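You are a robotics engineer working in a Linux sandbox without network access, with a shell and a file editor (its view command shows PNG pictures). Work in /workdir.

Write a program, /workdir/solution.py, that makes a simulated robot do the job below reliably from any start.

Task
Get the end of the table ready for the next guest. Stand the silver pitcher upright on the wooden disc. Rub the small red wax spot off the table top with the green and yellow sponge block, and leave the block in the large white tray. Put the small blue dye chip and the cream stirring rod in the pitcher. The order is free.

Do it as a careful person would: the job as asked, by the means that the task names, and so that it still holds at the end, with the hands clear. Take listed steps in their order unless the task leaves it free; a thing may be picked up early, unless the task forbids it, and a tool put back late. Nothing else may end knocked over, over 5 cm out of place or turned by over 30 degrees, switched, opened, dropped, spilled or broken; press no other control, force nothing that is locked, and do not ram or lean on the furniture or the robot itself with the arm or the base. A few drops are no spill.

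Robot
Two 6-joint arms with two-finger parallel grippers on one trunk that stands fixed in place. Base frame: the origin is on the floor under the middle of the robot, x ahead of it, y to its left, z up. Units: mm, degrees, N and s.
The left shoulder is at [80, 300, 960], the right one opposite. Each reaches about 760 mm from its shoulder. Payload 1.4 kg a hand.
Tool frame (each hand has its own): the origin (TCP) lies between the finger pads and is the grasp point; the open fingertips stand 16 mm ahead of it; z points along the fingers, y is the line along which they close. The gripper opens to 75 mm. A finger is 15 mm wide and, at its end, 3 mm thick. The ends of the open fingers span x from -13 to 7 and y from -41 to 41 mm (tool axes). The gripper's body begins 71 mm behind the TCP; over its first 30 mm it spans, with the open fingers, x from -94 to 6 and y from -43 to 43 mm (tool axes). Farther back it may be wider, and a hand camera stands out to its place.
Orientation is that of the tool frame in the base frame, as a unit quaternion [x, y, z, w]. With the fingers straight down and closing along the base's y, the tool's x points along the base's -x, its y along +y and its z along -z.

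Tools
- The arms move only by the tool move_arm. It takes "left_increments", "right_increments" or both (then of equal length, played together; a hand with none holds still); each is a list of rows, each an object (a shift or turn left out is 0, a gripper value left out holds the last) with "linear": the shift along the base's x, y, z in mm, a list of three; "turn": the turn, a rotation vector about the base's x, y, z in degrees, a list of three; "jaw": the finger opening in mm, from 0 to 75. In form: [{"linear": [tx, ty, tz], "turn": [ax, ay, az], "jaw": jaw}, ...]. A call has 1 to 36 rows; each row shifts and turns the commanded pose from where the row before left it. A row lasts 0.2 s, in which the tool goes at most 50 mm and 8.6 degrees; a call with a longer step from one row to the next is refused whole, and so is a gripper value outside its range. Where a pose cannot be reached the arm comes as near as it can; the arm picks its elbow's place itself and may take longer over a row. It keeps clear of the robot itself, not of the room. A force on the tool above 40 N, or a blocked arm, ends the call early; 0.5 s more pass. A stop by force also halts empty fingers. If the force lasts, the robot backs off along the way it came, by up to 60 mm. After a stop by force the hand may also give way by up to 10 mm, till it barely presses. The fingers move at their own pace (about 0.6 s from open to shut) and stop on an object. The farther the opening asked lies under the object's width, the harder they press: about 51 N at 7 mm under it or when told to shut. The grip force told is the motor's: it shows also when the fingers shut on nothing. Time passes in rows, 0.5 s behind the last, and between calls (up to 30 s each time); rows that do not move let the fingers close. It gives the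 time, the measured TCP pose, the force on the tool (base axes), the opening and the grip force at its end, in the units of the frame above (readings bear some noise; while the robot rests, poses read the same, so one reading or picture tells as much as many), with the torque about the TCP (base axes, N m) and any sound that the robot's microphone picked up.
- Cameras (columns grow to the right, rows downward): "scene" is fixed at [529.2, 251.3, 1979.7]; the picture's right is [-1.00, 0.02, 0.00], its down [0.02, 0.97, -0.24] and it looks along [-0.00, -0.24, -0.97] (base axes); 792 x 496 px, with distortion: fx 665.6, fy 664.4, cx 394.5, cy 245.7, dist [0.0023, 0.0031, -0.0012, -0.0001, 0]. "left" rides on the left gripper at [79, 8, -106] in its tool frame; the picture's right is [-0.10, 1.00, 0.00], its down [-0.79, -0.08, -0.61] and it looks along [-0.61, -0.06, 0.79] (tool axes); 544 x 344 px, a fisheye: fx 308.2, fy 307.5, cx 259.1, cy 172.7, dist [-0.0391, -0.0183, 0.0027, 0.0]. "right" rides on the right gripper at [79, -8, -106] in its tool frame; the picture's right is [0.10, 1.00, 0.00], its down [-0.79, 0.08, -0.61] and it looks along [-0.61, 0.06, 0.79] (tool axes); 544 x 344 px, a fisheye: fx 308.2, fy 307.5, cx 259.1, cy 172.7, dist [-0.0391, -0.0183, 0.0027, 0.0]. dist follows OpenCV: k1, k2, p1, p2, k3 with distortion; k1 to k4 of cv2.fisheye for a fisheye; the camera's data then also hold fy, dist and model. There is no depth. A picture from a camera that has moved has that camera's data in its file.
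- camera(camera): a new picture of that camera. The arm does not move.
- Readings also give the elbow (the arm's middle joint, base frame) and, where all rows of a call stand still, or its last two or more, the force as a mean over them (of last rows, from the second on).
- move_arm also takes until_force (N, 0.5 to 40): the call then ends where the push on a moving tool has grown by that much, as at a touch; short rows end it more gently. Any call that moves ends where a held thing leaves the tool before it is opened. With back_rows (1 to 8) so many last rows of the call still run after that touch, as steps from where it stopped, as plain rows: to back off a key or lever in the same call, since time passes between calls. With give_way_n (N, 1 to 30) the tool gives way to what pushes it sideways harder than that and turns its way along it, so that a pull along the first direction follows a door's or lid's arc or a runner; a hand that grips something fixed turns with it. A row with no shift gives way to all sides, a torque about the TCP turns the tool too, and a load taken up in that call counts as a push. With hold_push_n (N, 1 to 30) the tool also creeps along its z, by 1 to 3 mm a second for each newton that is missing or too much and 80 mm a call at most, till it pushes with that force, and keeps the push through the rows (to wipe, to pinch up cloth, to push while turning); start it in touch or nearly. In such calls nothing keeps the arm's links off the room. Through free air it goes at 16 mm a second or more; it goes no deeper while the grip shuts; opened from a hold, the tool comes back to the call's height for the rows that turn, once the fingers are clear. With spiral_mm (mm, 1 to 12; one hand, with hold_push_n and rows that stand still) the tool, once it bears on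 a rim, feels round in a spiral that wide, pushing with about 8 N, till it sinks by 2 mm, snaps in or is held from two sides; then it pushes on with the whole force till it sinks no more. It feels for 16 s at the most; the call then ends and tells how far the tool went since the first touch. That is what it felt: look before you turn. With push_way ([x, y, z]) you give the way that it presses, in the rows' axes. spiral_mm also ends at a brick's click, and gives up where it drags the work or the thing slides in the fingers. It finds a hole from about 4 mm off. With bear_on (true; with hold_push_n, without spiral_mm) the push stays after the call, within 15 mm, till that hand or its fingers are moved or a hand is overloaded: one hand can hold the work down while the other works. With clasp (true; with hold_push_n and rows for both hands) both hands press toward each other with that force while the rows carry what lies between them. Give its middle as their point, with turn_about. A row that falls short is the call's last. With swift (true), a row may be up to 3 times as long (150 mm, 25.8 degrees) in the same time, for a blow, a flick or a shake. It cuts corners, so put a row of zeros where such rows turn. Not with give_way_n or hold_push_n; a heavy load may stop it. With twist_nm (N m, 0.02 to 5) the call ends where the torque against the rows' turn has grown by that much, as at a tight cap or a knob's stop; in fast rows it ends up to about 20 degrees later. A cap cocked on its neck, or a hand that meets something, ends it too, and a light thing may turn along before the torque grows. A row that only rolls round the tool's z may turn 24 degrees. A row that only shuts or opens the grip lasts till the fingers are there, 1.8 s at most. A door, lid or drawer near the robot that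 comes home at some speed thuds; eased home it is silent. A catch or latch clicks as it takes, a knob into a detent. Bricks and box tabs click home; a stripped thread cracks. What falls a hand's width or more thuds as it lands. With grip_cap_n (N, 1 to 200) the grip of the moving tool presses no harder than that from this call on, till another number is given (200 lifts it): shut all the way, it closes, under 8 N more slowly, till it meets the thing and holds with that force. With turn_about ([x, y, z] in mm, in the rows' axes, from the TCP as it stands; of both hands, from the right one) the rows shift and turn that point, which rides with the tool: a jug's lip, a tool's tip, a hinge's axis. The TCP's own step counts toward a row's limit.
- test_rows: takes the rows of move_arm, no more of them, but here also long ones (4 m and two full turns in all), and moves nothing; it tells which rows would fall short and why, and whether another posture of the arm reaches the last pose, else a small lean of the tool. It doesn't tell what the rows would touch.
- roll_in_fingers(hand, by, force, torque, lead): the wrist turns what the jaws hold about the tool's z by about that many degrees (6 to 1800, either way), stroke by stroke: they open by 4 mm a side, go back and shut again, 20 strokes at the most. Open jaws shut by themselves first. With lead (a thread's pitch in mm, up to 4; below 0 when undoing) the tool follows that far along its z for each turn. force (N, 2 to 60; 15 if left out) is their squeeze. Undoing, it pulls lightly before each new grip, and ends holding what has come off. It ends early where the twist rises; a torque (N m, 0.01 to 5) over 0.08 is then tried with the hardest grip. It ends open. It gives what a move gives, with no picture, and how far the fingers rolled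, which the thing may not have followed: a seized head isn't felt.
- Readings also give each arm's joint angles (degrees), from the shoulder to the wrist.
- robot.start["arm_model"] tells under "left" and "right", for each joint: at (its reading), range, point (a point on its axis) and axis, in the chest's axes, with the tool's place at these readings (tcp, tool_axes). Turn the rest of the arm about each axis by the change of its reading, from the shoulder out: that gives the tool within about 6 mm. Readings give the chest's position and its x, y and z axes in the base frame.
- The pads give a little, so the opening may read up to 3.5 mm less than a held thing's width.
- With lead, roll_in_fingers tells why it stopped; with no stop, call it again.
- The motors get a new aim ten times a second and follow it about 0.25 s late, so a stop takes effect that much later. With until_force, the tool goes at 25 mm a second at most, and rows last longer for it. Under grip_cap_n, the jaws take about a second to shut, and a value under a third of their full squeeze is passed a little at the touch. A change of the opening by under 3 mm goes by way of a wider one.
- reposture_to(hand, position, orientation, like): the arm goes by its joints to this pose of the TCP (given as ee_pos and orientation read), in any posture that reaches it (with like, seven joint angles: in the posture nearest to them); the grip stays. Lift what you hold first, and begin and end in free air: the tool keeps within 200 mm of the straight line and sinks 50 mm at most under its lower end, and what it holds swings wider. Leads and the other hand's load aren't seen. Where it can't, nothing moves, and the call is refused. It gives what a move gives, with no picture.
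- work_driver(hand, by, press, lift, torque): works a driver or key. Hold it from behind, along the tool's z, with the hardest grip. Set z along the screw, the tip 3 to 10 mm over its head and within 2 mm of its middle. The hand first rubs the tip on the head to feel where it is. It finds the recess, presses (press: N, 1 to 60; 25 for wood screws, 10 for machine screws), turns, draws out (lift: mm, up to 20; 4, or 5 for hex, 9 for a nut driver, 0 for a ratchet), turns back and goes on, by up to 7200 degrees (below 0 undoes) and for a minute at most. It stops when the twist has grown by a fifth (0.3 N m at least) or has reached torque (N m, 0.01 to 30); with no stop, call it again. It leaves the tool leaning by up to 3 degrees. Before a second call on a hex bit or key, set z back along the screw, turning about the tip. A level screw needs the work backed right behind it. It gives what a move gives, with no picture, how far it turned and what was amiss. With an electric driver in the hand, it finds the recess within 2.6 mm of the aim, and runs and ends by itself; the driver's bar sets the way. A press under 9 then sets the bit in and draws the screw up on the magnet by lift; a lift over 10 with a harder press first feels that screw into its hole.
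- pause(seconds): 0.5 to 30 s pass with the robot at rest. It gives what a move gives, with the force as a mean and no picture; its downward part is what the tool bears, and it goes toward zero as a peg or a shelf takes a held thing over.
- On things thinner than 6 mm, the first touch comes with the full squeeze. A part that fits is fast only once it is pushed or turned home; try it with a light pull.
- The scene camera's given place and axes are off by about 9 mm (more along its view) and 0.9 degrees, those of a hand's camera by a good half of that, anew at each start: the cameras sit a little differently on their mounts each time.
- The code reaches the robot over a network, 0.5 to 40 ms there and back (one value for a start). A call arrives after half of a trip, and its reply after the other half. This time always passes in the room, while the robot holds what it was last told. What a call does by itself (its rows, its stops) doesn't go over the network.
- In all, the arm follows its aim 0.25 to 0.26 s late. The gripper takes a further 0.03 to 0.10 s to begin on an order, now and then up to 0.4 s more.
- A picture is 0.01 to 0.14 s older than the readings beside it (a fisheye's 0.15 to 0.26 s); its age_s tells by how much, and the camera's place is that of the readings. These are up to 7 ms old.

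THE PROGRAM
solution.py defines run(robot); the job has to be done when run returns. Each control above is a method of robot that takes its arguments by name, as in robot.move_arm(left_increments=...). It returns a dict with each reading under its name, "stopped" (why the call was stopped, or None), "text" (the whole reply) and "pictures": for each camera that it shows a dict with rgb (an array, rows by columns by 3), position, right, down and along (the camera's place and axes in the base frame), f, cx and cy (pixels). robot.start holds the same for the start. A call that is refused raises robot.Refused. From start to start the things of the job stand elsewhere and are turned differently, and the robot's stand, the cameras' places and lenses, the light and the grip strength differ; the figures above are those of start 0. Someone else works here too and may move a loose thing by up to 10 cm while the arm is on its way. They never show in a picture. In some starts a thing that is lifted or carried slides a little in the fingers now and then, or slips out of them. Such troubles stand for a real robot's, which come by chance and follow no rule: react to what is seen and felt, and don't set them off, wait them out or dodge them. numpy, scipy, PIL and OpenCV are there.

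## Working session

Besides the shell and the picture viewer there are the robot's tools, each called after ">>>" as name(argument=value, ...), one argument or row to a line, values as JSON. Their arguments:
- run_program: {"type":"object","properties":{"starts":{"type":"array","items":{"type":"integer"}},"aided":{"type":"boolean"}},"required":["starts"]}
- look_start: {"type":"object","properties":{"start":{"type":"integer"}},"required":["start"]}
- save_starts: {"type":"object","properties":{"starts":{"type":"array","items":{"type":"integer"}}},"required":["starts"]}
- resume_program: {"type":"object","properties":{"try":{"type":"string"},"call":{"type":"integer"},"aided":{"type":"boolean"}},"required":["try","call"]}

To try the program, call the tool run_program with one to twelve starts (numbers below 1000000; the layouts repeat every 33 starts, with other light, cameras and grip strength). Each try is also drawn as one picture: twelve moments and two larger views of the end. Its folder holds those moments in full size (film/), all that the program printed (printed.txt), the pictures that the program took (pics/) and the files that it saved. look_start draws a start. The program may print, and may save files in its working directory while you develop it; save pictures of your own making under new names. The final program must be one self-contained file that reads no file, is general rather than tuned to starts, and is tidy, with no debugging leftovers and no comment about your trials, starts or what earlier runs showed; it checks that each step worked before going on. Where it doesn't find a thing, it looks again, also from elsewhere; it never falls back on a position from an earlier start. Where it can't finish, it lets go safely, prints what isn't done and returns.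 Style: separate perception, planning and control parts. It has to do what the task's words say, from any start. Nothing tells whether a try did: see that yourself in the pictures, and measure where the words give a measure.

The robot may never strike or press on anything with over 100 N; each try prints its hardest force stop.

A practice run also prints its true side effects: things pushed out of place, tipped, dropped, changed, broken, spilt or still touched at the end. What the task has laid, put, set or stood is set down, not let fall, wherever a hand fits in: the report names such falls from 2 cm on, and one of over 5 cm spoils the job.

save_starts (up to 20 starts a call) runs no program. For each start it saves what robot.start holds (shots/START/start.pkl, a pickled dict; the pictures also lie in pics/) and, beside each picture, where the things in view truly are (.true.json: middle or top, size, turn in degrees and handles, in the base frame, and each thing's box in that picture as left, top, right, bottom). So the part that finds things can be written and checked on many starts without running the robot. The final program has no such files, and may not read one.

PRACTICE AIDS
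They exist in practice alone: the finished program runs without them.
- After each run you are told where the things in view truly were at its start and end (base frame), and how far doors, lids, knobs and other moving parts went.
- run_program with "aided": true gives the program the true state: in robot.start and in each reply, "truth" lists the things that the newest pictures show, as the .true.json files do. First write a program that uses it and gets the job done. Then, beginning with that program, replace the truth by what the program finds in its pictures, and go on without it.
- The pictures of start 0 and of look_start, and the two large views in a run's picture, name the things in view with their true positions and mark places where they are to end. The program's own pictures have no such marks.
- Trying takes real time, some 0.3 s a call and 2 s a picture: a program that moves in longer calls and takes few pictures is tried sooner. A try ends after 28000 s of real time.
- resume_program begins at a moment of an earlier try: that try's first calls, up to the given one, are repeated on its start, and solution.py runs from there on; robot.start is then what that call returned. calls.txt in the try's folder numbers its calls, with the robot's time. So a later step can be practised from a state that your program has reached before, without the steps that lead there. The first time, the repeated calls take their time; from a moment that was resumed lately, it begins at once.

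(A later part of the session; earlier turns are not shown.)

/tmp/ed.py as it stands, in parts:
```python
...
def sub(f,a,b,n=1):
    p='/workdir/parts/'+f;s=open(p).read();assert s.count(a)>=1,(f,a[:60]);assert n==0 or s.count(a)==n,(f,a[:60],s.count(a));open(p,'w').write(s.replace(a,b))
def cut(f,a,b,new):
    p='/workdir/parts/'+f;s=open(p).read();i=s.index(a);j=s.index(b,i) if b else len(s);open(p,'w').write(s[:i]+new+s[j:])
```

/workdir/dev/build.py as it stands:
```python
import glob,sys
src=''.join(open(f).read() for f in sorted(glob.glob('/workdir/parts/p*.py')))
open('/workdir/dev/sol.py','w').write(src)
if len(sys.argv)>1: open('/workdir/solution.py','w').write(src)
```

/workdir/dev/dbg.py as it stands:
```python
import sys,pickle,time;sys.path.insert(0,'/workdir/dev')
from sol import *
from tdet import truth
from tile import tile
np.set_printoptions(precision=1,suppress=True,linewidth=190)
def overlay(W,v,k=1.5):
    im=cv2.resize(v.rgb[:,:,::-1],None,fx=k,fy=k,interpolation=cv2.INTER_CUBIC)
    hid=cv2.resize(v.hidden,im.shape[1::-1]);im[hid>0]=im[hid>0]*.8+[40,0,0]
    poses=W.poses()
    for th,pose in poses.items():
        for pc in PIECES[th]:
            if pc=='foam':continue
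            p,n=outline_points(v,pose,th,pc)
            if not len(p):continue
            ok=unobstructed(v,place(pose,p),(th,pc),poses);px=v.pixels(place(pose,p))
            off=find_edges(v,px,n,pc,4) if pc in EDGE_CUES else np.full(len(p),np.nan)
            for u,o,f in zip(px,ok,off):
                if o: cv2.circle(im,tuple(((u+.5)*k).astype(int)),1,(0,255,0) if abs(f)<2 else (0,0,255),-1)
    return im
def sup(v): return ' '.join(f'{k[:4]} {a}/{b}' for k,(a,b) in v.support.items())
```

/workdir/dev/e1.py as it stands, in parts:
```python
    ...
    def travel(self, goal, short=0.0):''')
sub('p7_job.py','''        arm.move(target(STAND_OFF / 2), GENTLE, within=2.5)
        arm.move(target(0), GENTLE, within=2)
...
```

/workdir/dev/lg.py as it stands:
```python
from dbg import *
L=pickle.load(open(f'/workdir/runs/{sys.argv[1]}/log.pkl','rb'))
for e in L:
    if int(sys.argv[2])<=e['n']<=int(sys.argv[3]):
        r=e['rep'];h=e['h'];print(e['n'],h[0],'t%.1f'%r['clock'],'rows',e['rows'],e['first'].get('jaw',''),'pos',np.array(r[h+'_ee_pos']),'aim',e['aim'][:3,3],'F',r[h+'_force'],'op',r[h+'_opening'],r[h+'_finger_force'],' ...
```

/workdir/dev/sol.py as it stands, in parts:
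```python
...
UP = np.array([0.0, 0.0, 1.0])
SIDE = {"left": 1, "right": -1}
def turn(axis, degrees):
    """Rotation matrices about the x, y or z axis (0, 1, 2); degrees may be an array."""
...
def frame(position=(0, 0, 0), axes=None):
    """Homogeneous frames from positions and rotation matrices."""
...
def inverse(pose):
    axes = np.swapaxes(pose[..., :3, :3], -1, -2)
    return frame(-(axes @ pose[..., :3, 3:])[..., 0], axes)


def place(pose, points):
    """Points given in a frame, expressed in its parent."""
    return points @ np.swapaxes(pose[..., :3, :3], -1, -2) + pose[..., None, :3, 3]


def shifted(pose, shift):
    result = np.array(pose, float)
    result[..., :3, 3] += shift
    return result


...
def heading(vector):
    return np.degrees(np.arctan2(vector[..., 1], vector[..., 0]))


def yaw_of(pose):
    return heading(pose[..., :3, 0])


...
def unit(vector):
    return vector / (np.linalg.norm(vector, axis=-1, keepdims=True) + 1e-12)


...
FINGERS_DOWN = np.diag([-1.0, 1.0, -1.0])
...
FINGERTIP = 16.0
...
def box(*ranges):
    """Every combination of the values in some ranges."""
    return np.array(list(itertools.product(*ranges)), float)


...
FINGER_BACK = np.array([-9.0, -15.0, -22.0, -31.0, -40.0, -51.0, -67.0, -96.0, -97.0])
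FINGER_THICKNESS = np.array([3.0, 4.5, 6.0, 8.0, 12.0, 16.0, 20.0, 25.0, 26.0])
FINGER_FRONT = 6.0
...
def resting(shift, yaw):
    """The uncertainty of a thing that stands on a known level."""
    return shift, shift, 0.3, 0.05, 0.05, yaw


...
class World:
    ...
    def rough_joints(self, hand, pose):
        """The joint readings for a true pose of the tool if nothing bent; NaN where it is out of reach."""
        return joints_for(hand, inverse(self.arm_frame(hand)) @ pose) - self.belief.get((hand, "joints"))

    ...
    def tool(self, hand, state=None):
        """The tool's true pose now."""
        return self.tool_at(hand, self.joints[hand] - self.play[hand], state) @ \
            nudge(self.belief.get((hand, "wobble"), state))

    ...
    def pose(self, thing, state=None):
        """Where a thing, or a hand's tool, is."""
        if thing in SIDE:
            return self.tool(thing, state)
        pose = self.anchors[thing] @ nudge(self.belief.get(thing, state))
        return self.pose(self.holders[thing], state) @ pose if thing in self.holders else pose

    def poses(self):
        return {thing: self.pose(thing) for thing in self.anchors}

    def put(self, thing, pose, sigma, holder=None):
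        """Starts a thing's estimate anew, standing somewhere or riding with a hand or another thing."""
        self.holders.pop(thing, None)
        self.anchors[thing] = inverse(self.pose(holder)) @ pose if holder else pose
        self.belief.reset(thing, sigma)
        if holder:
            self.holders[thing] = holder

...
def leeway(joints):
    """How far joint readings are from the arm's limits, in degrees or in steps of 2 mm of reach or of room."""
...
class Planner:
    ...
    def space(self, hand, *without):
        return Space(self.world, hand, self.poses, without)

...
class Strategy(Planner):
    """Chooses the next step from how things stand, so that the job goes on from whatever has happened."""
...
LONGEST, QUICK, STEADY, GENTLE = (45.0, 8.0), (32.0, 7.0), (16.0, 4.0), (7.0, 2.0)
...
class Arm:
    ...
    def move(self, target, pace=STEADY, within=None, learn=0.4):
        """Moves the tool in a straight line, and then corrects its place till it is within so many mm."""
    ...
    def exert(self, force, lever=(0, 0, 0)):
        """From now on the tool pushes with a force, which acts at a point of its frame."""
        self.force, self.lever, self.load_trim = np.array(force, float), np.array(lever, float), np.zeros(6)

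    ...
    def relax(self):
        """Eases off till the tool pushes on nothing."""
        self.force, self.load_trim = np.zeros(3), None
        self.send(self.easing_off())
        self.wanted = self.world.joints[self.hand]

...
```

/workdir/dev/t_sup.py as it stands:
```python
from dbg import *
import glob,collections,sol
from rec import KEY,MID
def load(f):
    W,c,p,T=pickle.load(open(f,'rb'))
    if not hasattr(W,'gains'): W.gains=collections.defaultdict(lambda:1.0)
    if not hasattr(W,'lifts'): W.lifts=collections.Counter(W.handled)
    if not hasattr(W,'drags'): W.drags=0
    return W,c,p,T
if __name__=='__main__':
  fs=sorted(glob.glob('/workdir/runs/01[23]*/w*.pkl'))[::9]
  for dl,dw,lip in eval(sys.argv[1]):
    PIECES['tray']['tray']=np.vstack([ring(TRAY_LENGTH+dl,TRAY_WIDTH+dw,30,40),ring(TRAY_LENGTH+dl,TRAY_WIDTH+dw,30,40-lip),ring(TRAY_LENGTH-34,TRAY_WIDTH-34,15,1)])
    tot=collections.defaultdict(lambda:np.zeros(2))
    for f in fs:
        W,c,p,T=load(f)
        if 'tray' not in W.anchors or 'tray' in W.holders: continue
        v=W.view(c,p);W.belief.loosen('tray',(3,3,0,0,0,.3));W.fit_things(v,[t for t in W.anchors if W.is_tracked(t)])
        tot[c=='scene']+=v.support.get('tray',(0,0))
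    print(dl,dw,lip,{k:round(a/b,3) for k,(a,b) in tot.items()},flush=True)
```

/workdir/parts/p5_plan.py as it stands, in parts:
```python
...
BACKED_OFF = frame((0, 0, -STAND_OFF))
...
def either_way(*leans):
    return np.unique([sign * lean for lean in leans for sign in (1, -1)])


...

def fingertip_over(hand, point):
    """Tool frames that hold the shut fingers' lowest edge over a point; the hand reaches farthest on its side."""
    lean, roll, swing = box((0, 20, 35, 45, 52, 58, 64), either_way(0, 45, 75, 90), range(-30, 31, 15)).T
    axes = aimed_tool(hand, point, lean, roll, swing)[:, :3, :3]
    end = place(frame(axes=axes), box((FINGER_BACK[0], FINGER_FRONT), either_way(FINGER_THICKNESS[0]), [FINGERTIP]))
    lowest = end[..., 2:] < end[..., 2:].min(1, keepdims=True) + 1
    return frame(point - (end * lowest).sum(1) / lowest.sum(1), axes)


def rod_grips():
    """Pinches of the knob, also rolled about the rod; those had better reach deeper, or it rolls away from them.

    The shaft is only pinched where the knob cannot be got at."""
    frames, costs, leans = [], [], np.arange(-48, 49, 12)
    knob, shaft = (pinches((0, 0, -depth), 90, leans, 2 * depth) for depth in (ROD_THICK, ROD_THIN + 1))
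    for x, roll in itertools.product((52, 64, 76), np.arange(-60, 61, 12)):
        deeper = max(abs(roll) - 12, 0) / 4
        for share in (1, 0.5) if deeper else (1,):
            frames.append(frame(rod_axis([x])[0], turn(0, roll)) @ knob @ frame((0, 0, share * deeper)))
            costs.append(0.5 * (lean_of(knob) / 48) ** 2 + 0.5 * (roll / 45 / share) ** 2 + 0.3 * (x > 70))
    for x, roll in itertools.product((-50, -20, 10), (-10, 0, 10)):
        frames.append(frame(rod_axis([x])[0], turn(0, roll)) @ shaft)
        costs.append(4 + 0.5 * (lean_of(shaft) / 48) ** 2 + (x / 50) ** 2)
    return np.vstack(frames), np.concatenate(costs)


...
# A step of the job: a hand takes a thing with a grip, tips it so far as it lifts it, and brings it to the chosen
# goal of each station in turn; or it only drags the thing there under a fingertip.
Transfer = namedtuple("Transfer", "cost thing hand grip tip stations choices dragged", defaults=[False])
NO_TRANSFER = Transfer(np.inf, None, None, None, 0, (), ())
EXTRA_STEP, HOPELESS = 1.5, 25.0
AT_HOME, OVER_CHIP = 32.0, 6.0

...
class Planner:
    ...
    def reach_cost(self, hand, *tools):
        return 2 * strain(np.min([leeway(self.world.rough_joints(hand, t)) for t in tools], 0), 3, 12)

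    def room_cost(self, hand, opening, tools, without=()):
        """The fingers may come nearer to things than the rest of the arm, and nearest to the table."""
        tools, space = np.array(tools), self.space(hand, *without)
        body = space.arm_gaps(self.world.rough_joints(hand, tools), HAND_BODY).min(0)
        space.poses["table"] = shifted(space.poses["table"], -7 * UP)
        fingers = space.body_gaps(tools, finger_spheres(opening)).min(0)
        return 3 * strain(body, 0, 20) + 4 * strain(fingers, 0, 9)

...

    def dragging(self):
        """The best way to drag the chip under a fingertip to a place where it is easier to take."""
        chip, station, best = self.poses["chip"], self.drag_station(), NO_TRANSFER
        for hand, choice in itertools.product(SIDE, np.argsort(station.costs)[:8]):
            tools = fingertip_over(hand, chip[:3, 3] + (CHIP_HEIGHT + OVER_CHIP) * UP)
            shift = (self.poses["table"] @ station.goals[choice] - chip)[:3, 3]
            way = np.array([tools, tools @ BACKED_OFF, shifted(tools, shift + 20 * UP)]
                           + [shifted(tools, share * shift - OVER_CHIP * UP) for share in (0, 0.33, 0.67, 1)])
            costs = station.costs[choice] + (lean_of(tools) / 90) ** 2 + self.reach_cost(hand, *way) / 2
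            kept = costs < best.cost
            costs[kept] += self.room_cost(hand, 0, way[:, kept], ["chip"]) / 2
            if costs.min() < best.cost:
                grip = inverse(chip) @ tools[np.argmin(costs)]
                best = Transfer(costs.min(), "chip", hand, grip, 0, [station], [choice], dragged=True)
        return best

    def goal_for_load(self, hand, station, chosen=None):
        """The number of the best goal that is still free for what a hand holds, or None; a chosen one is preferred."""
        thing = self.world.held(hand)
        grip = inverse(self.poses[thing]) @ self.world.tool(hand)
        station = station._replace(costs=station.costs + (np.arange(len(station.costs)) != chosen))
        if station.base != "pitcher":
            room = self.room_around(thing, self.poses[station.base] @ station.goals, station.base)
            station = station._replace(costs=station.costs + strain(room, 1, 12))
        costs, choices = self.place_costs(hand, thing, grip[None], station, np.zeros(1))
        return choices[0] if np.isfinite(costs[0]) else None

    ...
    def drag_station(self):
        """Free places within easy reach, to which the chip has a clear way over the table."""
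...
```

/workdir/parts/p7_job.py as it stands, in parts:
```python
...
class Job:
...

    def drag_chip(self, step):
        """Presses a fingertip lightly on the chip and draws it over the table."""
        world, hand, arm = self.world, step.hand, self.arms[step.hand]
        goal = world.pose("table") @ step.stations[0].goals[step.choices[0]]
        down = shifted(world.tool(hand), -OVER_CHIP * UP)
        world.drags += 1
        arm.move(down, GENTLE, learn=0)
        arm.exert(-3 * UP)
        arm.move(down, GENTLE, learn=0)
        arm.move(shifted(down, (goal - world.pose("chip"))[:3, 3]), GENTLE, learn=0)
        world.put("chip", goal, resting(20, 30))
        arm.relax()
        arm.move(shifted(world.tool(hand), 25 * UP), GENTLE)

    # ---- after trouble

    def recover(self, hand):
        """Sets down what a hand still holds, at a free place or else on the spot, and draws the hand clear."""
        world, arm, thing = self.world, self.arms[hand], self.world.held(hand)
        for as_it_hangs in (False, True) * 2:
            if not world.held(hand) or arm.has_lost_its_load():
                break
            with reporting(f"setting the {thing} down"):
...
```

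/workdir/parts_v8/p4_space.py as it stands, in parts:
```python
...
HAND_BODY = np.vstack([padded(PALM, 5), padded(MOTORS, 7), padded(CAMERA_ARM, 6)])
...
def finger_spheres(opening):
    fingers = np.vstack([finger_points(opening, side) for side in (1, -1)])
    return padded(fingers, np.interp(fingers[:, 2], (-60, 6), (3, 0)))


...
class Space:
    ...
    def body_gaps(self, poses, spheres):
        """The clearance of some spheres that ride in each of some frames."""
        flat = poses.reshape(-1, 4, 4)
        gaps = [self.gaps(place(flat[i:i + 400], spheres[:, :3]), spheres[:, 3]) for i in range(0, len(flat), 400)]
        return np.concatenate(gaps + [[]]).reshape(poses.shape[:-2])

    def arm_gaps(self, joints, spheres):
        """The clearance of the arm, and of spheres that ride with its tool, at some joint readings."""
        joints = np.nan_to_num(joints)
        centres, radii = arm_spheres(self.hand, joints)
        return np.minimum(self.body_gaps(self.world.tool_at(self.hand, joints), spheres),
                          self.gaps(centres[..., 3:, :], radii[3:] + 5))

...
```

```bash
cd /workdir/dev; cat > /tmp/e.py <<'EOF'
import sys; sys.path.insert(0,'/workdir/dev')
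from ed import *
cut('p5_plan.py','def fingertip_over(hand, point):','def rod_grips():','''def hooks(chip, shift):
    """Tool frames that hold the shut fingers' lowest edge behind the chip, to draw it along a shift.

    The hand reaches farthest on its side.  With the frames comes what speaks against each."""
    lean, roll, aside, behind = box((20, 35, 45, 52, 58, 64), either_way(0, 80, 90), either_way(0, 15), (20, 28)).T
    axes = turn(2, heading(-shift) + aside) @ turn(1, -lean) @ turn(2, roll) @ FINGERS_DOWN
    end = place(frame(axes=axes), box((FINGER_BACK[0], FINGER_FRONT), either_way(FINGER_THICKNESS[0]), [FINGERTIP]))
    lowest = np.take_along_axis(end, np.argsort(end[..., 2:], 1), 1)[:, :2].mean(1)
    points = chip[:3, 3] - behind[:, None] * unit(shift) + 5 * UP
    return frame(points - lowest, axes), (lean / 90) ** 2 + (aside / 40) ** 2 + (roll % 90 > 0) / 4 + (28 - behind) / 16


''')
cut('p5_plan.py','    def dragging(self):','    def goal_for_load(','''    def dragging(self):
        """The best way to drag the chip with a fingertip to a place where it is easier to take."""
        chip, station, best = self.poses["chip"], self.drag_station(), NO_TRANSFER
        for hand, choice in itertools.product(SIDE, np.argsort(station.costs)[:12]):
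            shift = (self.poses["table"] @ station.goals[choice] - chip)[:3, 3]
            tools, costs = hooks(chip, shift)
            over = shifted(tools, HOOK_DEPTH * UP)
            way = np.array([over, over @ BACKED_OFF, shifted(over, shift)]
                           + [shifted(tools, share * shift) for share in (0, 0.33, 0.67, 1)])
            costs += station.costs[choice] + self.reach_cost(hand, *way) / 2
            kept = costs < best.cost
            costs[kept] += self.room_cost(hand, 0, way[:, kept], ["chip"]) / 2
            if costs.min() < best.cost:
                grip = inverse(chip) @ over[np.argmin(costs)]
                best = Transfer(costs.min(), "chip", hand, grip, 0, [station], [choice], dragged=True)
        return best

''')
sub('p5_plan.py','AT_HOME, OVER_CHIP = 32.0, 6.0','AT_HOME, HOOK_DEPTH = 32.0, 12.0')
sub('p5_plan.py','there under a fingertip','there with a fingertip')
cut('p7_job.py','    def drag_chip(self, step):','    # ---- after trouble','''    def drag_chip(self, step):
        """Lowers a fingertip behind the chip and draws it over the table."""
        world, hand, arm = self.world, step.hand, self.arms[step.hand]
        goal = world.pose("table") @ step.stations[0].goals[step.choices[0]]
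        down = shifted(world.tool(hand), -HOOK_DEPTH * UP)
        world.drags += 1
        arm.move(down, GENTLE, learn=0)
        arm.exert(-1.5 * UP)
        arm.move(shifted(down, (goal - world.pose("chip"))[:3, 3]), GENTLE, learn=0)
        world.put("chip", goal, resting(20, 30))
        arm.relax()
        arm.move(shifted(world.tool(hand), 25 * UP), GENTLE)

''')
EOF
cat ed.py; python3 /tmp/e.py; python3 build.py; python3 lint.py; cat b.py; python3 b.py; cat ../solution.py
```

```text
import re
def sub(f,a,b,n=1):
    p='/workdir/parts/'+f;s=open(p).read();assert s.count(a)>=1,(f,a[:60]);assert n==0 or s.count(a)==n,(f,a[:60],s.count(a));open(p,'w').write(s.replace(a,b))
def cut(f,a,b,new):
    p='/workdir/parts/'+f;s=open(p).read();i=s.index(a);j=s.index(b,i) if b else len(s);open(p,'w').write(s[:i]+new+s[j:])
unused []
dups set()
attrs never read set()
from t_sup import *
from rec import d
W,c,p,T=load(f'/workdir/runs/038_start51034/w030.pkl')
for xy in [None,(700,60),(740,10),(760,20),(690,0),(730,-30),(660,-25),(600,-100)]:
    if xy: W.put('chip',standing(*xy,900,20),resting(1,1))
    P=Strategy(W);t=time.time();s=P.dragging();t=time.time()-t
    print(xy,'far %.0f'%min(flat_distance(P.poses['chip'],frame(arm_base(h))) for h in SIDE),'pick %.1f'%P.pick_cost('chip'),s.hand and (d(s),P.after(s).poses['chip'][:2,3],W.joints_to(s.hand,P.poses['chip']@s.grip)),'%.1fs'%t,d(P.next_step()))
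None far 708 pick inf None 0.8s rod>pitcher 2.0 l/38
(700, 60) far 684 pick inf ('chip>DRAG>table 1.7 l/52', array([624.8,  32.6]), array([ 21.2,  61.1,  42.3,  24.4, 108.9,  98.5])) 0.7s chip>DRAG>table 0.0 l/52
(740, 10) far 739 pick inf None 0.2s rod>pitcher 2.0 l/38
(760, 20) far 754 pick inf None 0.1s rod>pitcher 2.0 l/38
(690, 0) far 698 pick inf ('chip>DRAG>table 2.2 l/52', array([614.8,  27.4]), array([ 27.5,  63.7,  39.1,  22. ,  82.5, -93.1])) 0.9s chip>DRAG>table 0.0 l/52
(730, -30) far 722 pick inf None 0.1s rod>pitcher 2.0 l/38
(660, -25) far 660 pick inf ('chip>DRAG>table 1.6 l/52', array([610., -25.]), array([26.6, 60.7, 43.5, 21. , 97.5, 88.8])) 1.6s chip>DRAG>table 0.0 l/52
(600, -100) far 576 pick inf ('chip>DRAG>table 2.1 l/52', array([586.1, -21.2]), array([ 35.9,  57. ,  49.8,  21.7,  65.8, -97.4])) 4.0s chip>DRAG>table 0.0 l/52
import sys
sys.path.insert(0,'/workdir/dev')
from resume import make
run=make('/workdir/runs/038_start51034/w030.pkl')
```

```bash
cd /workdir/dev; cat > b2.py <<'EOF'
from t_sup import *
from rec import d
W,c,p,T=load(f'/workdir/runs/038_start51034/w030.pkl')
P=Strategy(W);st=P.drag_station();chip=P.poses['chip'];print(chip[:3,3],yaw_of(chip))
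B=box((20, 35, 45, 52, 58, 64), either_way(0, 80, 90), either_way(0, 15), (20, 28))
for choice in np.argsort(st.costs)[:12]:
    shift=(P.poses['table']@st.goals[choice]-chip)[:3,3]
    hand='left'
    tools,costs=hooks(chip,shift)
    over=shifted(tools,HOOK_DEPTH*UP)
    way=np.array([over, over @ BACKED_OFF, shifted(over, shift)]+ [shifted(tools, share * shift) for share in (0, 0.33, 0.67, 1)])
    lee=np.array([leeway(W.rough_joints(hand,t)) for t in way])
    k=np.argsort(-lee.min(0))[:3]
    print(shift,st.costs[choice])
    for i in k: print('   ',B[i],lee[:,i],P.room_cost(hand,0,way[:,[i]],['chip']))
EOF
python3 b2.py | head -40; grep -n "def leeway" -A12 ../parts/*.py
```

```text
[712.2  24.8 900. ] 52.340343744095506
[-110.   -0.    0.] 0.36666666666666664
    [ 64.  90. -15.  20.] [20.1 23.8 21.9 20.9 23.4 22.7 21.8] [inf]
    [ 64.  80. -15.  20.] [18.  33.8 31.8 18.9 33.3 32.6 31.8] [inf]
    [64. 80.  0. 20.] [17.  23.9 21.8 17.9 24.  23.  21.8] [inf]
[-75.2  27.4   0. ] 0.3965065041986475
    [ 64. -90. -15.  20.] [20.  24.3 25.  20.8 24.8 24.9 25. ] [inf]
    [64. 90.  0. 20.] [18.  26.5 26.6 18.8 26.5 26.5 26.6] [inf]
    [ 64. -80. -15.  20.] [17.8 34.3 35.  18.7 31.7 34.9 35. ] [inf]
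[-103.4  -37.6   -0. ] 0.4134374923091745
    [ 64.  80. -15.  20.] [16.8 20.5 16.2 17.8 20.2 18.3 16.2] [inf]
    [ 64.  80. -15.  28.] [14.1 20.9 16.7 15.1 20.5 18.7 16.7] [inf]
    [ 58.  80. -15.  20.] [ 8.3 17.9 13.   9.4 17.5 15.4 13. ] [inf]
[-61.3  51.4   0. ] 0.45906921884665153
    [ 64. -90.   0.  20.] [20.2 21.4 20.7 21.1 21.7 21.2 20.7] [inf]
    [ 64. -80.   0.  20.] [18.  31.4 30.7 19.  31.3 31.2 30.7] [inf]
    [ 64. -90.  15.  20.] [17.9 30.9 29.9 18.7 30.5 30.2 29.9] [inf]
[-80.  -0.   0.] 0.5158298740271428
    [ 64.  90. -15.  20.] [20.1 23.8 22.5 20.9 23.5 23.1 22.5] [inf]
    [ 64.  80. -15.  20.] [18.  33.8 32.5 18.9 30.9 33.  32.5] [inf]
    [64. 80.  0. 20.] [17.  23.9 22.8 17.9 24.3 23.6 22.8] [inf]
[-40.   69.3   0. ] 0.7828229070490058
    [ 64. -80.  15.  20.] [18.6 28.3 26.3 19.5 28.4 27.4 26.3] [inf]
    [ 64. -90.  15.  28.] [17.8 18.6 16.6 18.6 18.6 17.6 16.6] [inf]
    [ 64. -90.  15.  20.] [19.2 18.3 16.2 19.2 18.3 17.3 16.2] [inf]
[-55.   95.3   0. ] 0.7934129435308097
    [ 64. -80.  15.  20.] [18.6 28.3 24.9 19.5 28.  26.5 24.9] [inf]
    [ 64. -80.  15.  28.] [15.6 28.6 25.3 16.5 28.3 26.9 25.3] [inf]
    [ 64. -90.  15.  28.] [17.8 18.6 15.2 18.6 18.3 16.8 15.2] [inf]
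[-75.2 -27.4  -0. ] 0.9168743424363006
    [ 64.  80. -15.  20.] [16.8 20.5 18.  17.8 20.6 19.3 18. ] [inf]
    [ 64.  80. -15.  28.] [14.1 20.9 18.4 15.1 21.  19.7 18.4] [inf]
    [ 64.  90. -15.  28.] [12.  10.8  8.3 12.  10.9  9.7  8.3] [inf]
[-103.4   37.6    0. ] 1.067120913696226
    [ 64. -90. -15.  20.] [20.  24.3 25.1 20.8 24.9 25.  25.1] [inf]
    [64. 90.  0. 20.] [18.  26.5 26.6 18.8 26.5 26.6 26.6] [inf]
    [ 64. -80. -15.  20.] [17.8 34.3 35.1 18.7 34.8 35.  35.1] [inf]
[-47.   17.1   0. ] 1.0871442922737062
    [ 64. -90. -15.  20.] [20.  24.3 24.9 20.8 24.8 24.8 24.9] [inf]
    [64. 90.  0. 20.] [18.  26.5 26.5 18.8 26.5 26.5 26.5] [inf]
../parts/p4_space.py:211:def leeway(joints):
../parts/p4_space.py-212-    """How far joint readings are from the arm's limits, in degrees or in steps of 2 mm of reach or of room."""
../parts/p4_space.py-213-    bend = np.radians(np.maximum(joints[..., 2] - STRAIGHT_ELBOW, 0))
../parts/p4_space.py-214-    reach = (np.linalg.norm(UPPER_ARM) + np.linalg.norm(FOREARM)) * (1 - np.cos(bend / 2))
../parts/p4_space.py-215-    limits = np.array(np.minimum(np.minimum(joints - JOINT_LOW, JOINT_HIGH - joints).min(-1), reach / 2))
../parts/p4_space.py-216-    cramped = (limits > 0) & ((joints[..., 2] > 95) | (joints[..., 0] > 55))
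../parts/p4_space.py-217-    limits[cramped] = np.minimum(limits[cramped], own_gap(joints[cramped]) / 2)
../parts/p4_space.py-218-    return np.nan_to_num(limits, nan=-99)
```

```bash
cd /workdir/dev; sed -n 1,75p ../parts/p4_space.py; cat > b2.py <<'EOF'
from t_sup import *
from rec import d
W,c,p,T=load(f'/workdir/runs/038_start51034/w030.pkl')
P=Strategy(W);st=P.drag_station();chip=P.poses['chip'];print(chip[:3,3],yaw_of(chip))
hand='left';shift=np.array([-75.2,27.4,0])
for roll in (90,-90,0):
 for lean in (50,52,54,56,58,60,64):
  for behind in (20,28):
    axes = (turn(2, heading(-shift)) @ turn(1, -lean) @ turn(2, roll) @ FINGERS_DOWN)[None]
    end = place(frame(axes=axes), box((FINGER_BACK[0], FINGER_FRONT), either_way(FINGER_THICKNESS[0]), [FINGERTIP]))
    lowest = np.take_along_axis(end, np.argsort(end[..., 2:], 1), 1)[:, :2].mean(1)
    t=frame(chip[:3,3]-behind*unit(shift)+5*UP-lowest,axes)
    sp=P.space(hand,'chip');j=W.rough_joints(hand,t)
    sp2=P.space(hand,'chip','table')
    print(roll,lean,behind,leeway(j),sp.arm_gaps(j,HAND_BODY),sp2.arm_gaps(j,HAND_BODY),sp.body_gaps(t,finger_spheres(0)),sp2.body_gaps(t,finger_spheres(0)))
EOF
python3 b2.py
```

```text
# ======================================================================================
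# Planning: free space, and ways through it
# ======================================================================================

FAR = 45.0


def box_distance(points, middle, half, corner=0.0):
    """The signed distance from a box with rounded corners, in two or three dimensions."""
    beyond = np.abs(points - middle) - (np.asarray(half) - corner)
    return np.linalg.norm(np.maximum(beyond, 0), axis=-1) + np.minimum(beyond.max(-1), 0) - corner


def segment_distance(points, start, end):
    along, offset = np.subtract(end, start), points - start
    return np.linalg.norm(offset - np.clip(offset @ along / (along @ along), 0, 1)[..., None] * along, axis=-1)


def distance_to(thing, points):
    """The signed distance of points, given in a thing's frame, from its surface."""
    if thing == "table":
        return box_distance(points, (TABLE_LENGTH / 2, 0, -200), (TABLE_LENGTH / 2, TABLE_WIDTH / 2, 200))
    if thing == "stand":
        return box_distance(points, (0, 0, 450), (135, 480, 450))
    if thing == "sponge":
        half = np.array([SPONGE_LENGTH, SPONGE_WIDTH, SPONGE_HEIGHT]) / 2
        return box_distance(points, half * UP, half)
    if thing == "chip":
        return box_distance(points, (0, 0, 0), (CHIP_LENGTH / 2, CHIP_WIDTH / 2, CHIP_HEIGHT), 6)
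    if thing == "rod":
        tip, neck, end = rod_axis([-ROD_HALF + ROD_THIN, ROD_NECK + ROD_THICK, ROD_HALF - ROD_THICK])
        return np.minimum(segment_distance(points, tip, neck) - ROD_THIN,
                          segment_distance(points, neck, end) - ROD_THICK)
    if thing == "tray":
        outside = box_distance(points[..., :2], 0, (TRAY_LENGTH / 2, TRAY_WIDTH / 2), 30)
        section, foot = np.stack([outside, points[..., 2]], -1), (-TRAY_SLOPE - 2, 0)
        return np.minimum(segment_distance(section, (-4, TRAY_HEIGHT - 4), foot),
                          segment_distance(section, foot, (-TRAY_WIDTH, 0))) - TRAY_FLOOR
    section = np.stack([np.hypot(points[..., 0], points[..., 1]), points[..., 2]], -1)
    if thing in ("disc", "wax"):
        return box_distance(section, 0, (DISC_RADIUS, DISC_HEIGHT) if thing == "disc" else (WAX_RADIUS, 1))
    if thing == "jar":
        return np.minimum(box_distance(section, 0, (JAR_RADIUS + 5, JAR_HEIGHT)),
                          box_distance(section, 0, (WICK_RADIUS + 8, WICK_HEIGHT)))
    foot, (inner, outer), (low, high) = (PITCHER_RADIUS - 1.5, 1.5), HANDLE_X, HANDLE_Z
    return np.minimum.reduce([
        segment_distance(section, foot, (PITCHER_LIP - 1.5, PITCHER_HEIGHT - 1.5)) - 1.5,
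        segment_distance(section, foot, (0, 1.5)) - 1.5,
        segment_distance(points, (-PITCHER_LIP, 0, PITCHER_HEIGHT - 12), (-PITCHER_LIP - 5, 0, PITCHER_HEIGHT - 4)) - 4,
        box_distance(points, ((inner + outer) / 2, 0, (low + high) / 2),
                     ((outer - inner) / 2, HANDLE_HALF_WIDTH, (high - low) / 2)),
        box_distance(points, ((PITCHER_LIP + outer) / 2, 0, high - 6),
                     ((outer - PITCHER_LIP) / 2, HANDLE_HALF_WIDTH, 6)),
        box_distance(points, (PITCHER_LIP + 5, 0, high - 16), (6, HANDLE_HALF_WIDTH + 2, 17))])


def padded(points, radius):
    """Spheres as rows of x, y, z and radius."""
    return np.column_stack([points, np.broadcast_to(radius, len(points))])


ROD_STATIONS = np.linspace(-ROD_HALF + ROD_THIN, ROD_HALF - ROD_THICK, 36)
PITCHER_RINGS = ((20, 0), (40, 0), (PITCHER_RADIUS, 0), (60, 18), (60.5, 36), (61, 70), (PITCHER_LIP, PITCHER_HEIGHT))
HANDLE_POINTS = box(HANDLE_X, (-HANDLE_HALF_WIDTH, HANDLE_HALF_WIDTH), np.linspace(*HANDLE_Z, 7))

# Spheres that stand for each thing while it is carried, and how far each thing extends from its origin.
BODIES = {
    "sponge": padded(box(np.linspace(-1, 1, 9), np.linspace(-1, 1, 7), (0, 1, 2))
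                     * [SPONGE_LENGTH / 2, SPONGE_WIDTH / 2, SPONGE_HEIGHT / 2], 0),
    "chip": padded(PIECES["chip"]["chip"], 0),
    "rod": padded(rod_axis(ROD_STATIONS), np.where(ROD_STATIONS > ROD_NECK, ROD_THICK, ROD_THIN)),
    "pitcher": padded(np.vstack([circle(radius, z, 32) for radius, z in PITCHER_RINGS] + [HANDLE_POINTS]), 0),
    "tray": padded(np.vstack([padded(along_polygon(ring(TRAY_LENGTH - inset, TRAY_WIDTH - inset, 30, 0), 10)[0], z)
[712.2  24.8 900. ] 52.340343744095506
90 50 20 [-99.] [45.] [45.] [5.2] [45.]
90 50 28 [-99.] [45.] [45.] [5.2] [45.]
90 52 20 [1.2] [9.1] [23.5] [5.2] [45.]
90 52 28 [-99.] [45.] [45.] [5.2] [45.]
90 54 20 [4.4] [5.8] [19.4] [5.2] [45.]
90 54 28 [0.6] [5.5] [24.9] [5.2] [45.]
90 56 20 [7.6] [2.5] [15.5] [5.2] [45.]
90 56 28 [3.8] [2.2] [21.4] [5.2] [45.]
90 58 20 [10.6] [-0.9] [11.9] [5.2] [45.]
90 58 28 [6.8] [-1.2] [18.3] [5.2] [45.]
90 60 20 [13.5] [-4.2] [8.7] [5.2] [45.]
90 60 28 [9.6] [-4.5] [15.7] [5.2] [45.]
90 64 20 [18.8] [-11.] [4.9] [5.2] [45.]
90 64 28 [14.9] [-11.3] [12.7] [5.2] [45.]
-90 50 20 [-99.] [45.] [45.] [5.2] [15.3]
-90 50 28 [-99.] [45.] [45.] [5.2] [14.5]
-90 52 20 [-99.] [45.] [45.] [5.2] [13.4]
-90 52 28 [-99.] [45.] [45.] [5.2] [12.2]
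-90 54 20 [1.8] [5.5] [21.7] [5.2] [11.6]
-90 54 28 [-99.] [45.] [45.] [5.2] [9.9]
-90 56 20 [4.9] [2.1] [21.1] [5.2] [9.9]
-90 56 28 [1.1] [1.9] [15.3] [5.2] [7.6]
-90 58 20 [7.9] [-1.2] [20.7] [5.2] [8.4]
-90 58 28 [4.1] [-1.5] [14.5] [5.2] [5.4]
-90 60 20 [10.8] [-4.6] [20.7] [5.2] [7.2]
-90 60 28 [7.] [-4.9] [14.] [3.2] [3.2]
-90 64 20 [16.1] [-11.4] [19.2] [5.2] [6.2]
-90 64 28 [12.2] [-11.7] [13.8] [-0.1] [-0.1]
0 50 20 [-99.] [45.] [45.] [5.2] [45.]
0 50 28 [-99.] [45.] [45.] [5.2] [45.]
0 52 20 [-99.] [45.] [45.] [5.2] [45.]
0 52 28 [-99.] [45.] [45.] [5.2] [45.]
0 54 20 [-99.] [45.] [45.] [5.2] [45.]
0 54 28 [-99.] [45.] [45.] [5.2] [45.]
0 56 20 [-99.] [45.] [45.] [5.2] [45.]
0 56 28 [-99.] [45.] [45.] [5.2] [45.]
0 58 20 [-99.] [45.] [45.] [5.2] [45.]
0 58 28 [-99.] [45.] [45.] [5.2] [45.]
0 60 20 [-99.] [45.] [45.] [5.2] [45.]
0 60 28 [-99.] [45.] [45.] [5.2] [45.]
0 64 20 [4.8] [-41.] [3.3] [5.2] [45.]
0 64 28 [1.1] [-41.3] [8.8] [5.2] [45.]
```

```bash
cd /workdir/dev; cat > /tmp/e.py <<'EOF'
import sys; sys.path.insert(0,'/workdir/dev')
from ed import *
sub('p5_plan.py','''    lean, roll, aside, behind = box((20, 35, 45, 52, 58, 64), either_way(0, 80, 90), either_way(0, 15), (20, 28)).T
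''','''    lean, roll, aside, behind = box((20, 35, 45, 50, 53, 55, 57), either_way(0, 82, 90), either_way(0, 15),
                                    (16, 22, 28)).T
''')
sub('p5_plan.py','unit(shift) + 5 * UP','unit(shift) + 6 * UP')
EOF
python3 /tmp/e.py; python3 build.py; python3 b.py
```

```text
None far 708 pick inf ('chip>DRAG>table 2.5 l/57', array([650.9,  76.2]), array([ 23.6,  65.4,  39.4,  15.8,  74.7, -97.5])) 0.6s chip>DRAG>table 0.0 l/57
(700, 60) far 684 pick inf ('chip>DRAG>table 1.8 l/53', array([624.8,  32.6]), array([ 21.3,  59.6,  46. ,  21.3, 109.3, 100.2])) 0.8s chip>DRAG>table 0.0 l/53
(740, 10) far 739 pick inf None 0.2s rod>pitcher 2.0 l/38
(760, 20) far 754 pick inf None 0.2s rod>pitcher 2.0 l/38
(690, 0) far 698 pick inf ('chip>DRAG>table 1.9 l/55', array([628.7,  51.4]), array([ 26.9,  63. ,  42.5,  16.8,  77.7, -96. ])) 0.9s chip>DRAG>table 0.0 l/55
(730, -30) far 722 pick inf None 0.2s rod>pitcher 2.0 l/38
(660, -25) far 660 pick inf ('chip>DRAG>table 1.6 l/50', array([610., -25.]), array([26.5, 61.1, 42.3, 23.9, 97.2, 99. ])) 2.6s chip>DRAG>table 0.0 l/50
(600, -100) far 576 pick inf ('chip>DRAG>table 2.1 l/53', array([586.1, -21.2]), array([ 35.8,  55.8,  52.8,  18.9,  65.4, -99.1])) 9.1s chip>DRAG>table 0.0 l/53
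```

>>> resume_program(
  try="038_start51034",
  call=91,
  aided=true,
)

```text
start 51034: the program ran to its end; ended at 451 s after 155 calls; force stops 0; side effects: none; picture: runs/040_start51034/film.png
truly, at the start (base frame, mm): pouring pitcher middle [627.0, -497.0, 960.0], turned -127.0 degrees; large wooden lid middle [677.0, -111.0, 907.0], turned 41.0 degrees; sponge middle [340.0, -194.0, 916.0]; work tray middle [581.0, -385.0, 920.0], turned -137.0 degrees; dye chip middle [637.0, 28.0, 906.0], turned 69.0 degrees; stirring rod middle [640.0, 149.0, 907.0], turned 135.0 degrees; extra long wick middle [536.0, -263.0, 968.0], turned -137.0 degrees; votive jar middle [536.0, -263.0, 929.0], turned -137.0 degrees
truly, at the end (base frame, mm): pouring pitcher middle [650.0, -98.0, 970.0], turned 161.0 degrees; large wooden lid middle [677.0, -111.0, 907.0], turned 41.0 degrees; sponge middle [523.0, -379.0, 920.0]; work tray middle [583.0, -384.0, 920.0], turned -137.0 degrees; dye chip middle [674.0, -133.0, 924.0], turned 114.0 degrees; stirring rod middle [686.0, -108.0, 984.0], turned -16.0 degrees; extra long wick middle [537.0, -262.0, 968.0], turned -137.0 degrees; votive jar middle [537.0, -262.0, 929.0], turned -137.0 degrees
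STEP #1 t170 chip>DRAG>table 0.0 l/57
STEP #21 t208 chip>pitcher 2.8 l/49
   RECOVER #34 the grip missed
STEP #39 t247 chip>DRAG>table 0.0 l/53
STEP #58 t281 chip>pitcher 1.2 l/45
STEP #90 t343 rod>pitcher 2.2 l/38
STEP #125 t406 pitcher>disc 0.0 r/55H
The job is done. t=451 cpu 47
```

```bash
cd /workdir; cut -c1-230 runs/040_start51034/full.txt | head -42; cd dev; python3 lg.py 040_start51034 8 40 | cut -c1-200
```

```text
  1 #1 t170 scene tabl 92/92 tray 77/77 pitc 51/57 disc 37/37 spon 37/37 chip 17/17 rod 45/48 | pit(-0,4,-0) dis(-3,8,-0) tra(-1,8,0) chi(-4,9,-0) rod(-6,7,0) spo(-0,6,0) jar(0,6,0)
STEP #1 t170 chip>DRAG>table 0.0 l/57
  2 #4 t180 left tray 12/20 disc 12/12 chip 35/35 rod 22/23 | pit(-1,4,-0) dis(-4,8,-1) tra(-1,9,0) chi(-5,9,0) rod(-7,8,0) spo(-0,6,0) jar(-1,6,-0)
  3 #5 t180 scene tabl 79/79 tray 77/77 pitc 52/58 disc 37/37 spon 37/37 chip 17/17 rod 6/7 | pit(-1,4,-0) dis(-4,8,-1) tra(-1,9,0) chi(-5,9,0) rod(-7,7,0) spo(-0,6,0) jar(-2,6,0)
  4 #7 t183 left tray 10/18 disc 9/9 chip 35/35 rod 3/3 | pit(-1,4,-0) dis(-4,8,-1) tra(-1,9,0) chi(-5,9,0) rod(-7,7,0) spo(-0,6,0) jar(-2,6,-0)
  5 #8 t183 scene tabl 83/84 tray 77/77 pitc 51/57 disc 37/37 spon 37/37 chip 11/12 rod 4/7 | pit(-1,4,-0) dis(-4,8,-1) tra(-1,9,0) chi(-5,9,0) rod(-7,8,0) spo(-0,6,0) jar(-2,6,-0)
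     grip err [0.2 0.8 0.3] 0.3 force [ 6.7 -2.  -0.7]
  6 #21 t208 scene tabl 92/92 tray 77/77 pitc 53/57 disc 37/37 spon 37/37 chip 17/17 rod 47/48 | pit(-1,4,-0) dis(-4,8,-1) tra(-1,9,0) chi(-5,9,-0) rod(-7,8,0) spo(-0,7,0) jar(-2,7,0)
   after: pit(-1,4,-0) dis(-4,8,-1) tra(-1,9,0) chi(-5,9,-0) rod(-7,8,0) spo(-0,7,0) jar(-1,7,0) inside set() wax 0 
STEP #21 t208 chip>pitcher 2.8 l/49
  7 #24 t222 left tabl 20/20 tray 20/40 disc 27/27 spon 8/8 chip 33/33 rod 6/7 | pit(-1,4,-0) dis(-4,8,-1) tra(-1,9,0) chi(-5,8,0) rod(-7,8,0) spo(0,7,0) jar(-1,7,0)
  8 #25 t222 scene tabl 85/85 tray 77/77 pitc 53/57 disc 37/37 spon 37/37 chip 17/17 rod 9/9 | pit(-1,4,-0) dis(-4,8,-1) tra(-1,9,0) chi(-5,9,0) rod(-7,8,0) spo(0,7,0) jar(-1,7,0)
  9 #27 t224 left tabl 20/20 tray 27/31 disc 19/21 spon 1/3 chip 33/33 rod 82/99 | pit(-1,4,-0) dis(-4,8,-1) tra(-1,8,0) chi(-5,8,0) rod(-7,8,0) spo(0,6,0) jar(-1,6,0)
  10 #28 t224 scene tabl 80/80 tray 77/77 pitc 52/57 disc 37/37 spon 37/37 chip 17/17 rod 3/3 | pit(-1,3,-0) dis(-4,8,-1) tra(-1,9,0) chi(-5,8,0) rod(-6,8,0) spo(0,7,0) jar(-1,7,0)
     grip err [-1.5  0.1  0.1] 0.5 force [-7.6  2.9 -1.8]
With the chip: the grip missed.
   RECOVER #34 the grip missed
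  11 #39 t247 scene tabl 92/92 tray 77/77 pitc 53/57 disc 37/37 spon 37/37 chip 0/17 rod 46/48 | pit(-1,3,-0) dis(-4,8,-1) tra(-1,9,0) chi(-42,42,0) rod(-7,8,0) spo(0,7,0) jar(-1,7,0)
   after: pit(-1,3,-0) dis(-4,8,-1) tra(-1,9,0) chi(-5,9,-0) rod(-7,8,0) spo(0,7,0) jar(-1,7,0) inside set() wax 0 
STEP #39 t247 chip>DRAG>table 0.0 l/53
  12 #42 t256 left tabl 31/47 chip 31/32 rod 51/55 | pit(-1,3,-0) dis(-4,8,-1) tra(-1,9,0) chi(-5,9,-0) rod(-7,8,0) spo(0,7,0) jar(-1,7,0)
  13 #43 t256 scene tabl 81/81 tray 77/77 pitc 53/57 disc 37/37 spon 37/37 chip 17/17 rod 9/11 | pit(-1,3,-0) dis(-4,8,-1) tra(-1,9,0) chi(-5,9,-0) rod(-7,7,0) spo(0,7,0) jar(-1,7,0)
  14 #45 t258 left tabl 20/20 chip 33/33 rod 2/4 | pit(-1,3,-0) dis(-4,8,-1) tra(-1,8,0) chi(-4,9,-0) rod(-6,7,0) spo(0,6,0) jar(-1,6,0)
  15 #46 t258 scene tabl 82/82 tray 77/77 pitc 52/57 disc 37/37 spon 37/37 chip 8/8 rod 18/21 | pit(-1,3,-0) dis(-4,8,-1) tra(-1,8,0) chi(-4,9,-0) rod(-6,7,0) spo(0,6,0) jar(-1,6,0)
     grip err [-1.7 -5.5 -2.3] 0.6 force [-0.1 -0.5 -2. ]
  16 #58 t281 scene tabl 92/92 tray 77/77 pitc 53/57 disc 37/37 spon 37/37 chip 17/17 rod 47/48 | pit(-1,3,-0) dis(-4,8,-1) tra(-1,9,0) chi(-5,8,0) rod(-7,7,0) spo(0,7,0) jar(-1,7,0)
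   after: pit(-1,3,-0) dis(-4,8,-1) tra(-1,9,0) chi(-5,8,0) rod(-7,7,0) spo(0,7,0) jar(-1,7,-0) inside set() wax 0 
STEP #58 t281 chip>pitcher 1.2 l/45
  17 #61 t295 left tabl 18/23 tray 25/39 pitc 1/7 disc 30/30 spon 10/12 chip 40/40 rod 9/10 | pit(-1,3,-0) dis(-4,8,-1) tra(-1,8,0) chi(-5,8,0) rod(-7,7,0) spo(0,6,0) jar(-1,6,0)
  18 #62 t295 scene tabl 81/81 tray 77/77 pitc 53/57 disc 37/37 spon 37/37 chip 17/17 rod 9/10 | pit(-1,3,-0) dis(-4,8,-1) tra(-1,8,0) chi(-5,8,0) rod(-7,7,-0) spo(0,6,0) jar(-1,6,0)
  19 #64 t298 left tabl 25/25 tray 17/27 disc 23/25 spon 3/4 chip 39/43 rod 48/68 | pit(-1,3,-0) dis(-4,8,-1) tra(-1,8,0) chi(-5,8,0) rod(-7,7,-0) spo(0,7,0) jar(-1,6,0)
  20 #65 t298 scene tabl 81/84 tray 77/77 pitc 53/57 disc 37/37 spon 37/37 chip 11/11 rod 18/24 | pit(-1,3,-0) dis(-4,8,-1) tra(-1,8,0) chi(-5,8,0) rod(-7,7,-0) spo(0,6,0) jar(-1,6,0)
     grip err [-0.2  0.2 -0.8] 0.3 force [-6.4  4.1 -1.1]
  21 #75 t318 left tabl 15/15 tray 22/33 pitc 11/19 spon 9/11 chip 10/22 | pit(-1,3,-0) dis(-4,8,-1) tra(-1,8,0) chi(-4,7,-1) rod(-7,7,-0) spo(0,6,0) jar(-1,6,0)
     held chip 17.3 15.9 [0. 0. 0. 0. 0. 0.]
  22 #76 t318 scene tabl 84/84 tray 77/77 pitc 52/57 disc 37/37 spon 37/37 chip 3/4 rod 43/45 | pit(-1,3,-0) dis(-4,8,-1) tra(-1,8,0) chi(-4,8,-1) rod(-7,7,-0) spo(0,6,0) jar(-1,6,0)
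     held chip 17.3 15.9 [0. 0. 0. 0. 0. 0.]
  23 #78 t322 left tabl 17/17 tray 11/18 pitc 40/78 disc 28/30 chip 12/22 | pit(-1,3,-0) dis(-3,7,-1) tra(-1,8,0) chi(-3,6,-2) rod(-7,6,-0) spo(0,6,0) jar(-1,6,0)
     held chip 17.2 16.0 [0. 0. 0. 0. 0. 0.]
  24 #79 t322 scene tabl 87/87 tray 77/77 pitc 32/32 disc 37/37 spon 37/37 rod 44/48 | pit(-1,3,-0) dis(-3,7,-1) tra(-1,8,0) chi(-3,6,-2) rod(-7,7,-0) spo(0,6,0) jar(-1,6,0)
     held chip 17.2 16.0 [0. 0. 0. 0. 0. 0.]
  25 #88 t338 left tabl 17/17 tray 12/18 pitc 61/87 disc 27/29 | pit(-1,3,-0) dis(-4,8,-1) tra(-1,8,0) rod(-7,7,-0) spo(0,6,0) jar(-1,6,0)
9 l t185.3 rows 7  pos [711.1  17.5 956.3] aim [697.7  30.4 965.9] F [-0.9, 1.1, -0.1] op 0.0 40.2 lean 60.5 
10 l t186.6 rows 4  pos [709.8  19.  950.2] aim [710.5  17.5 950.5] F [3.7, -1.7, 0.5] op 0.0 40.4 lean 59.8 
11 l t187.9 rows 4  pos [709.8  20.  950.1] aim [708.2  21.  950.4] F [0.7, 0.7, -0.3] op 0.0 40.4 lean 59.9 
12 l t189.3 rows 4  pos [710.2  20.2 949. ] aim [709.6  21.7 957.7] F [2.1, -1.1, -1.2] op 0.0 40.2 lean 60.2 
13 l t191.0 rows 6  pos [725.9   8.2 948.2] aim [710.1  22.8 959.8] F [-4.7, 3.0, 0.2] op 0.0 40.7 lean 60.9 
14 l t192.4 rows 4  pos [723.6   6.8 935.8] aim [725.1   9.3 943.2] F [2.0, -1.4, 1.1] op 0.0 39.8 lean 59.9 
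15 l t193.7 rows 4  pos [725.1   5.6 945.8] aim [722.7   6.8 935.5] F [6.7, -2.0, -0.7] op 0.0 39.5 lean 60.9 
16 l t195.2 rows 5  pos [725.5   5.  934.9] aim [724.4   5.9 957.4] F [0.9, -0.7, 1.6] op 0.0 40.2 lean 61.1 
17 l t198.8 rows 15  pos [665.7  54.1 930.9] aim [723.7   6.3 928.7] F [5.5, -2.6, 0.7] op 0.0 40.3 lean 61.2 
18 l t200.3 rows 5  pos [665.4  53.1 931.6] aim [658.   62.3 918. ] F [1.5, 0.0, -0.7] op 0.0 40.2 lean 61.3 
19 l t202.3 rows 7  pos [663.6  53.5 952.1] aim [664.2  55.8 934.1] F [-0.6, 1.1, -2.6] op 0.0 40.9 lean 60.6 
20 l t208.2 rows 26  pos [ 296.7  444.4 1098.9] aim [664.7  54.8 968.6] F [2.0, 1.0, 2.5] op 0.0 39.7 lean 25.1 
22 l t217.8 rows 4  pos [ 297.   443.  1098.5] aim [ 293.7  447.6 1101.3] F [0.1, 0.1, -1.7] op 49.6 0.1 lean 25.3 
23 l t222.1 rows 18  pos [ 607.7  112.8 1007.9] aim [ 296.   445.1 1100.8] F [-6.2, 1.4, -2.1] op 49.6 0.0 lean 52.9 
26 l t224.5 rows 5  pos [629.8  87.2 956.8] aim [ 609.4  112.1 1007.5] F [-6.9, 2.2, -1.0] op 49.6 0.1 lean 52.1 
29 l t227.2 rows 7  pos [645.6  73.  945.7] aim [632.9  87.5 956.8] F [-7.2, 2.4, -1.0] op 49.6 0.0 lean 53.0 
30 l t228.6 rows 4  pos [640.3  72.4 938.2] aim [645.   72.7 942.7] F [1.7, -0.3, -0.5] op 49.6 0.2 lean 51.5 
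31 l t230.3 rows 6  pos [653.9  60.4 927.8] aim [638.4  73.9 944.8] F [-7.6, 2.9, -1.8] op 49.6 0.1 lean 52.4 
32 l t234.5 rows 4  pos [653.9  60.9 928.9] aim [652.4  61.7 925.2] F [-2.5, -0.1, -0.4] op 0.1 13.5 lean 52.4 
33 l t235.8 rows 4  pos [653.9  60.9 928.9] aim [653.6  62.2 930.6] F [-2.3, 0.8, -0.5] op 0.1 12.8 lean 52.4 
34 l t237.1 rows 4  pos [653.9  60.9 928.9] aim [653.6  62.2 930.6] F [-1.6, 0.7, 0.4] op 0.1 13.2 lean 52.4 
35 l t238.3 rows 3  pos [653.9  60.9 928.9] aim [653.6  62.2 930.6] F [-1.9, 0.1, -1.3] op 0.1 13.0 lean 52.4 
36 l t239.8 rows 4  pos [654.4  61.  929.4] aim [653.6  62.2 930.6] F [-4.0, 0.7, -1.0] op 42.1 0.2 lean 52.4 
37 l t242.3 rows 10  pos [638.6  74.4 960.2] aim [653.6  62.2 931.5] F [-0.4, -1.1, -2.3] op 42.1 0.2 lean 51.0 
38 l t247.0 rows 20  pos [ 297.9  447.3 1102.9] aim [638.   78.1 975.3] F [0.8, -0.7, -0.9] op 42.1 0.1 lean 25.6 
40 l t251.2 rows 4  pos [ 298.8  445.9 1103.1] aim [ 295.1  449.8 1107.7] F [1.8, 2.1, 2.7] op 0.2 39.7 lean 25.6 
```

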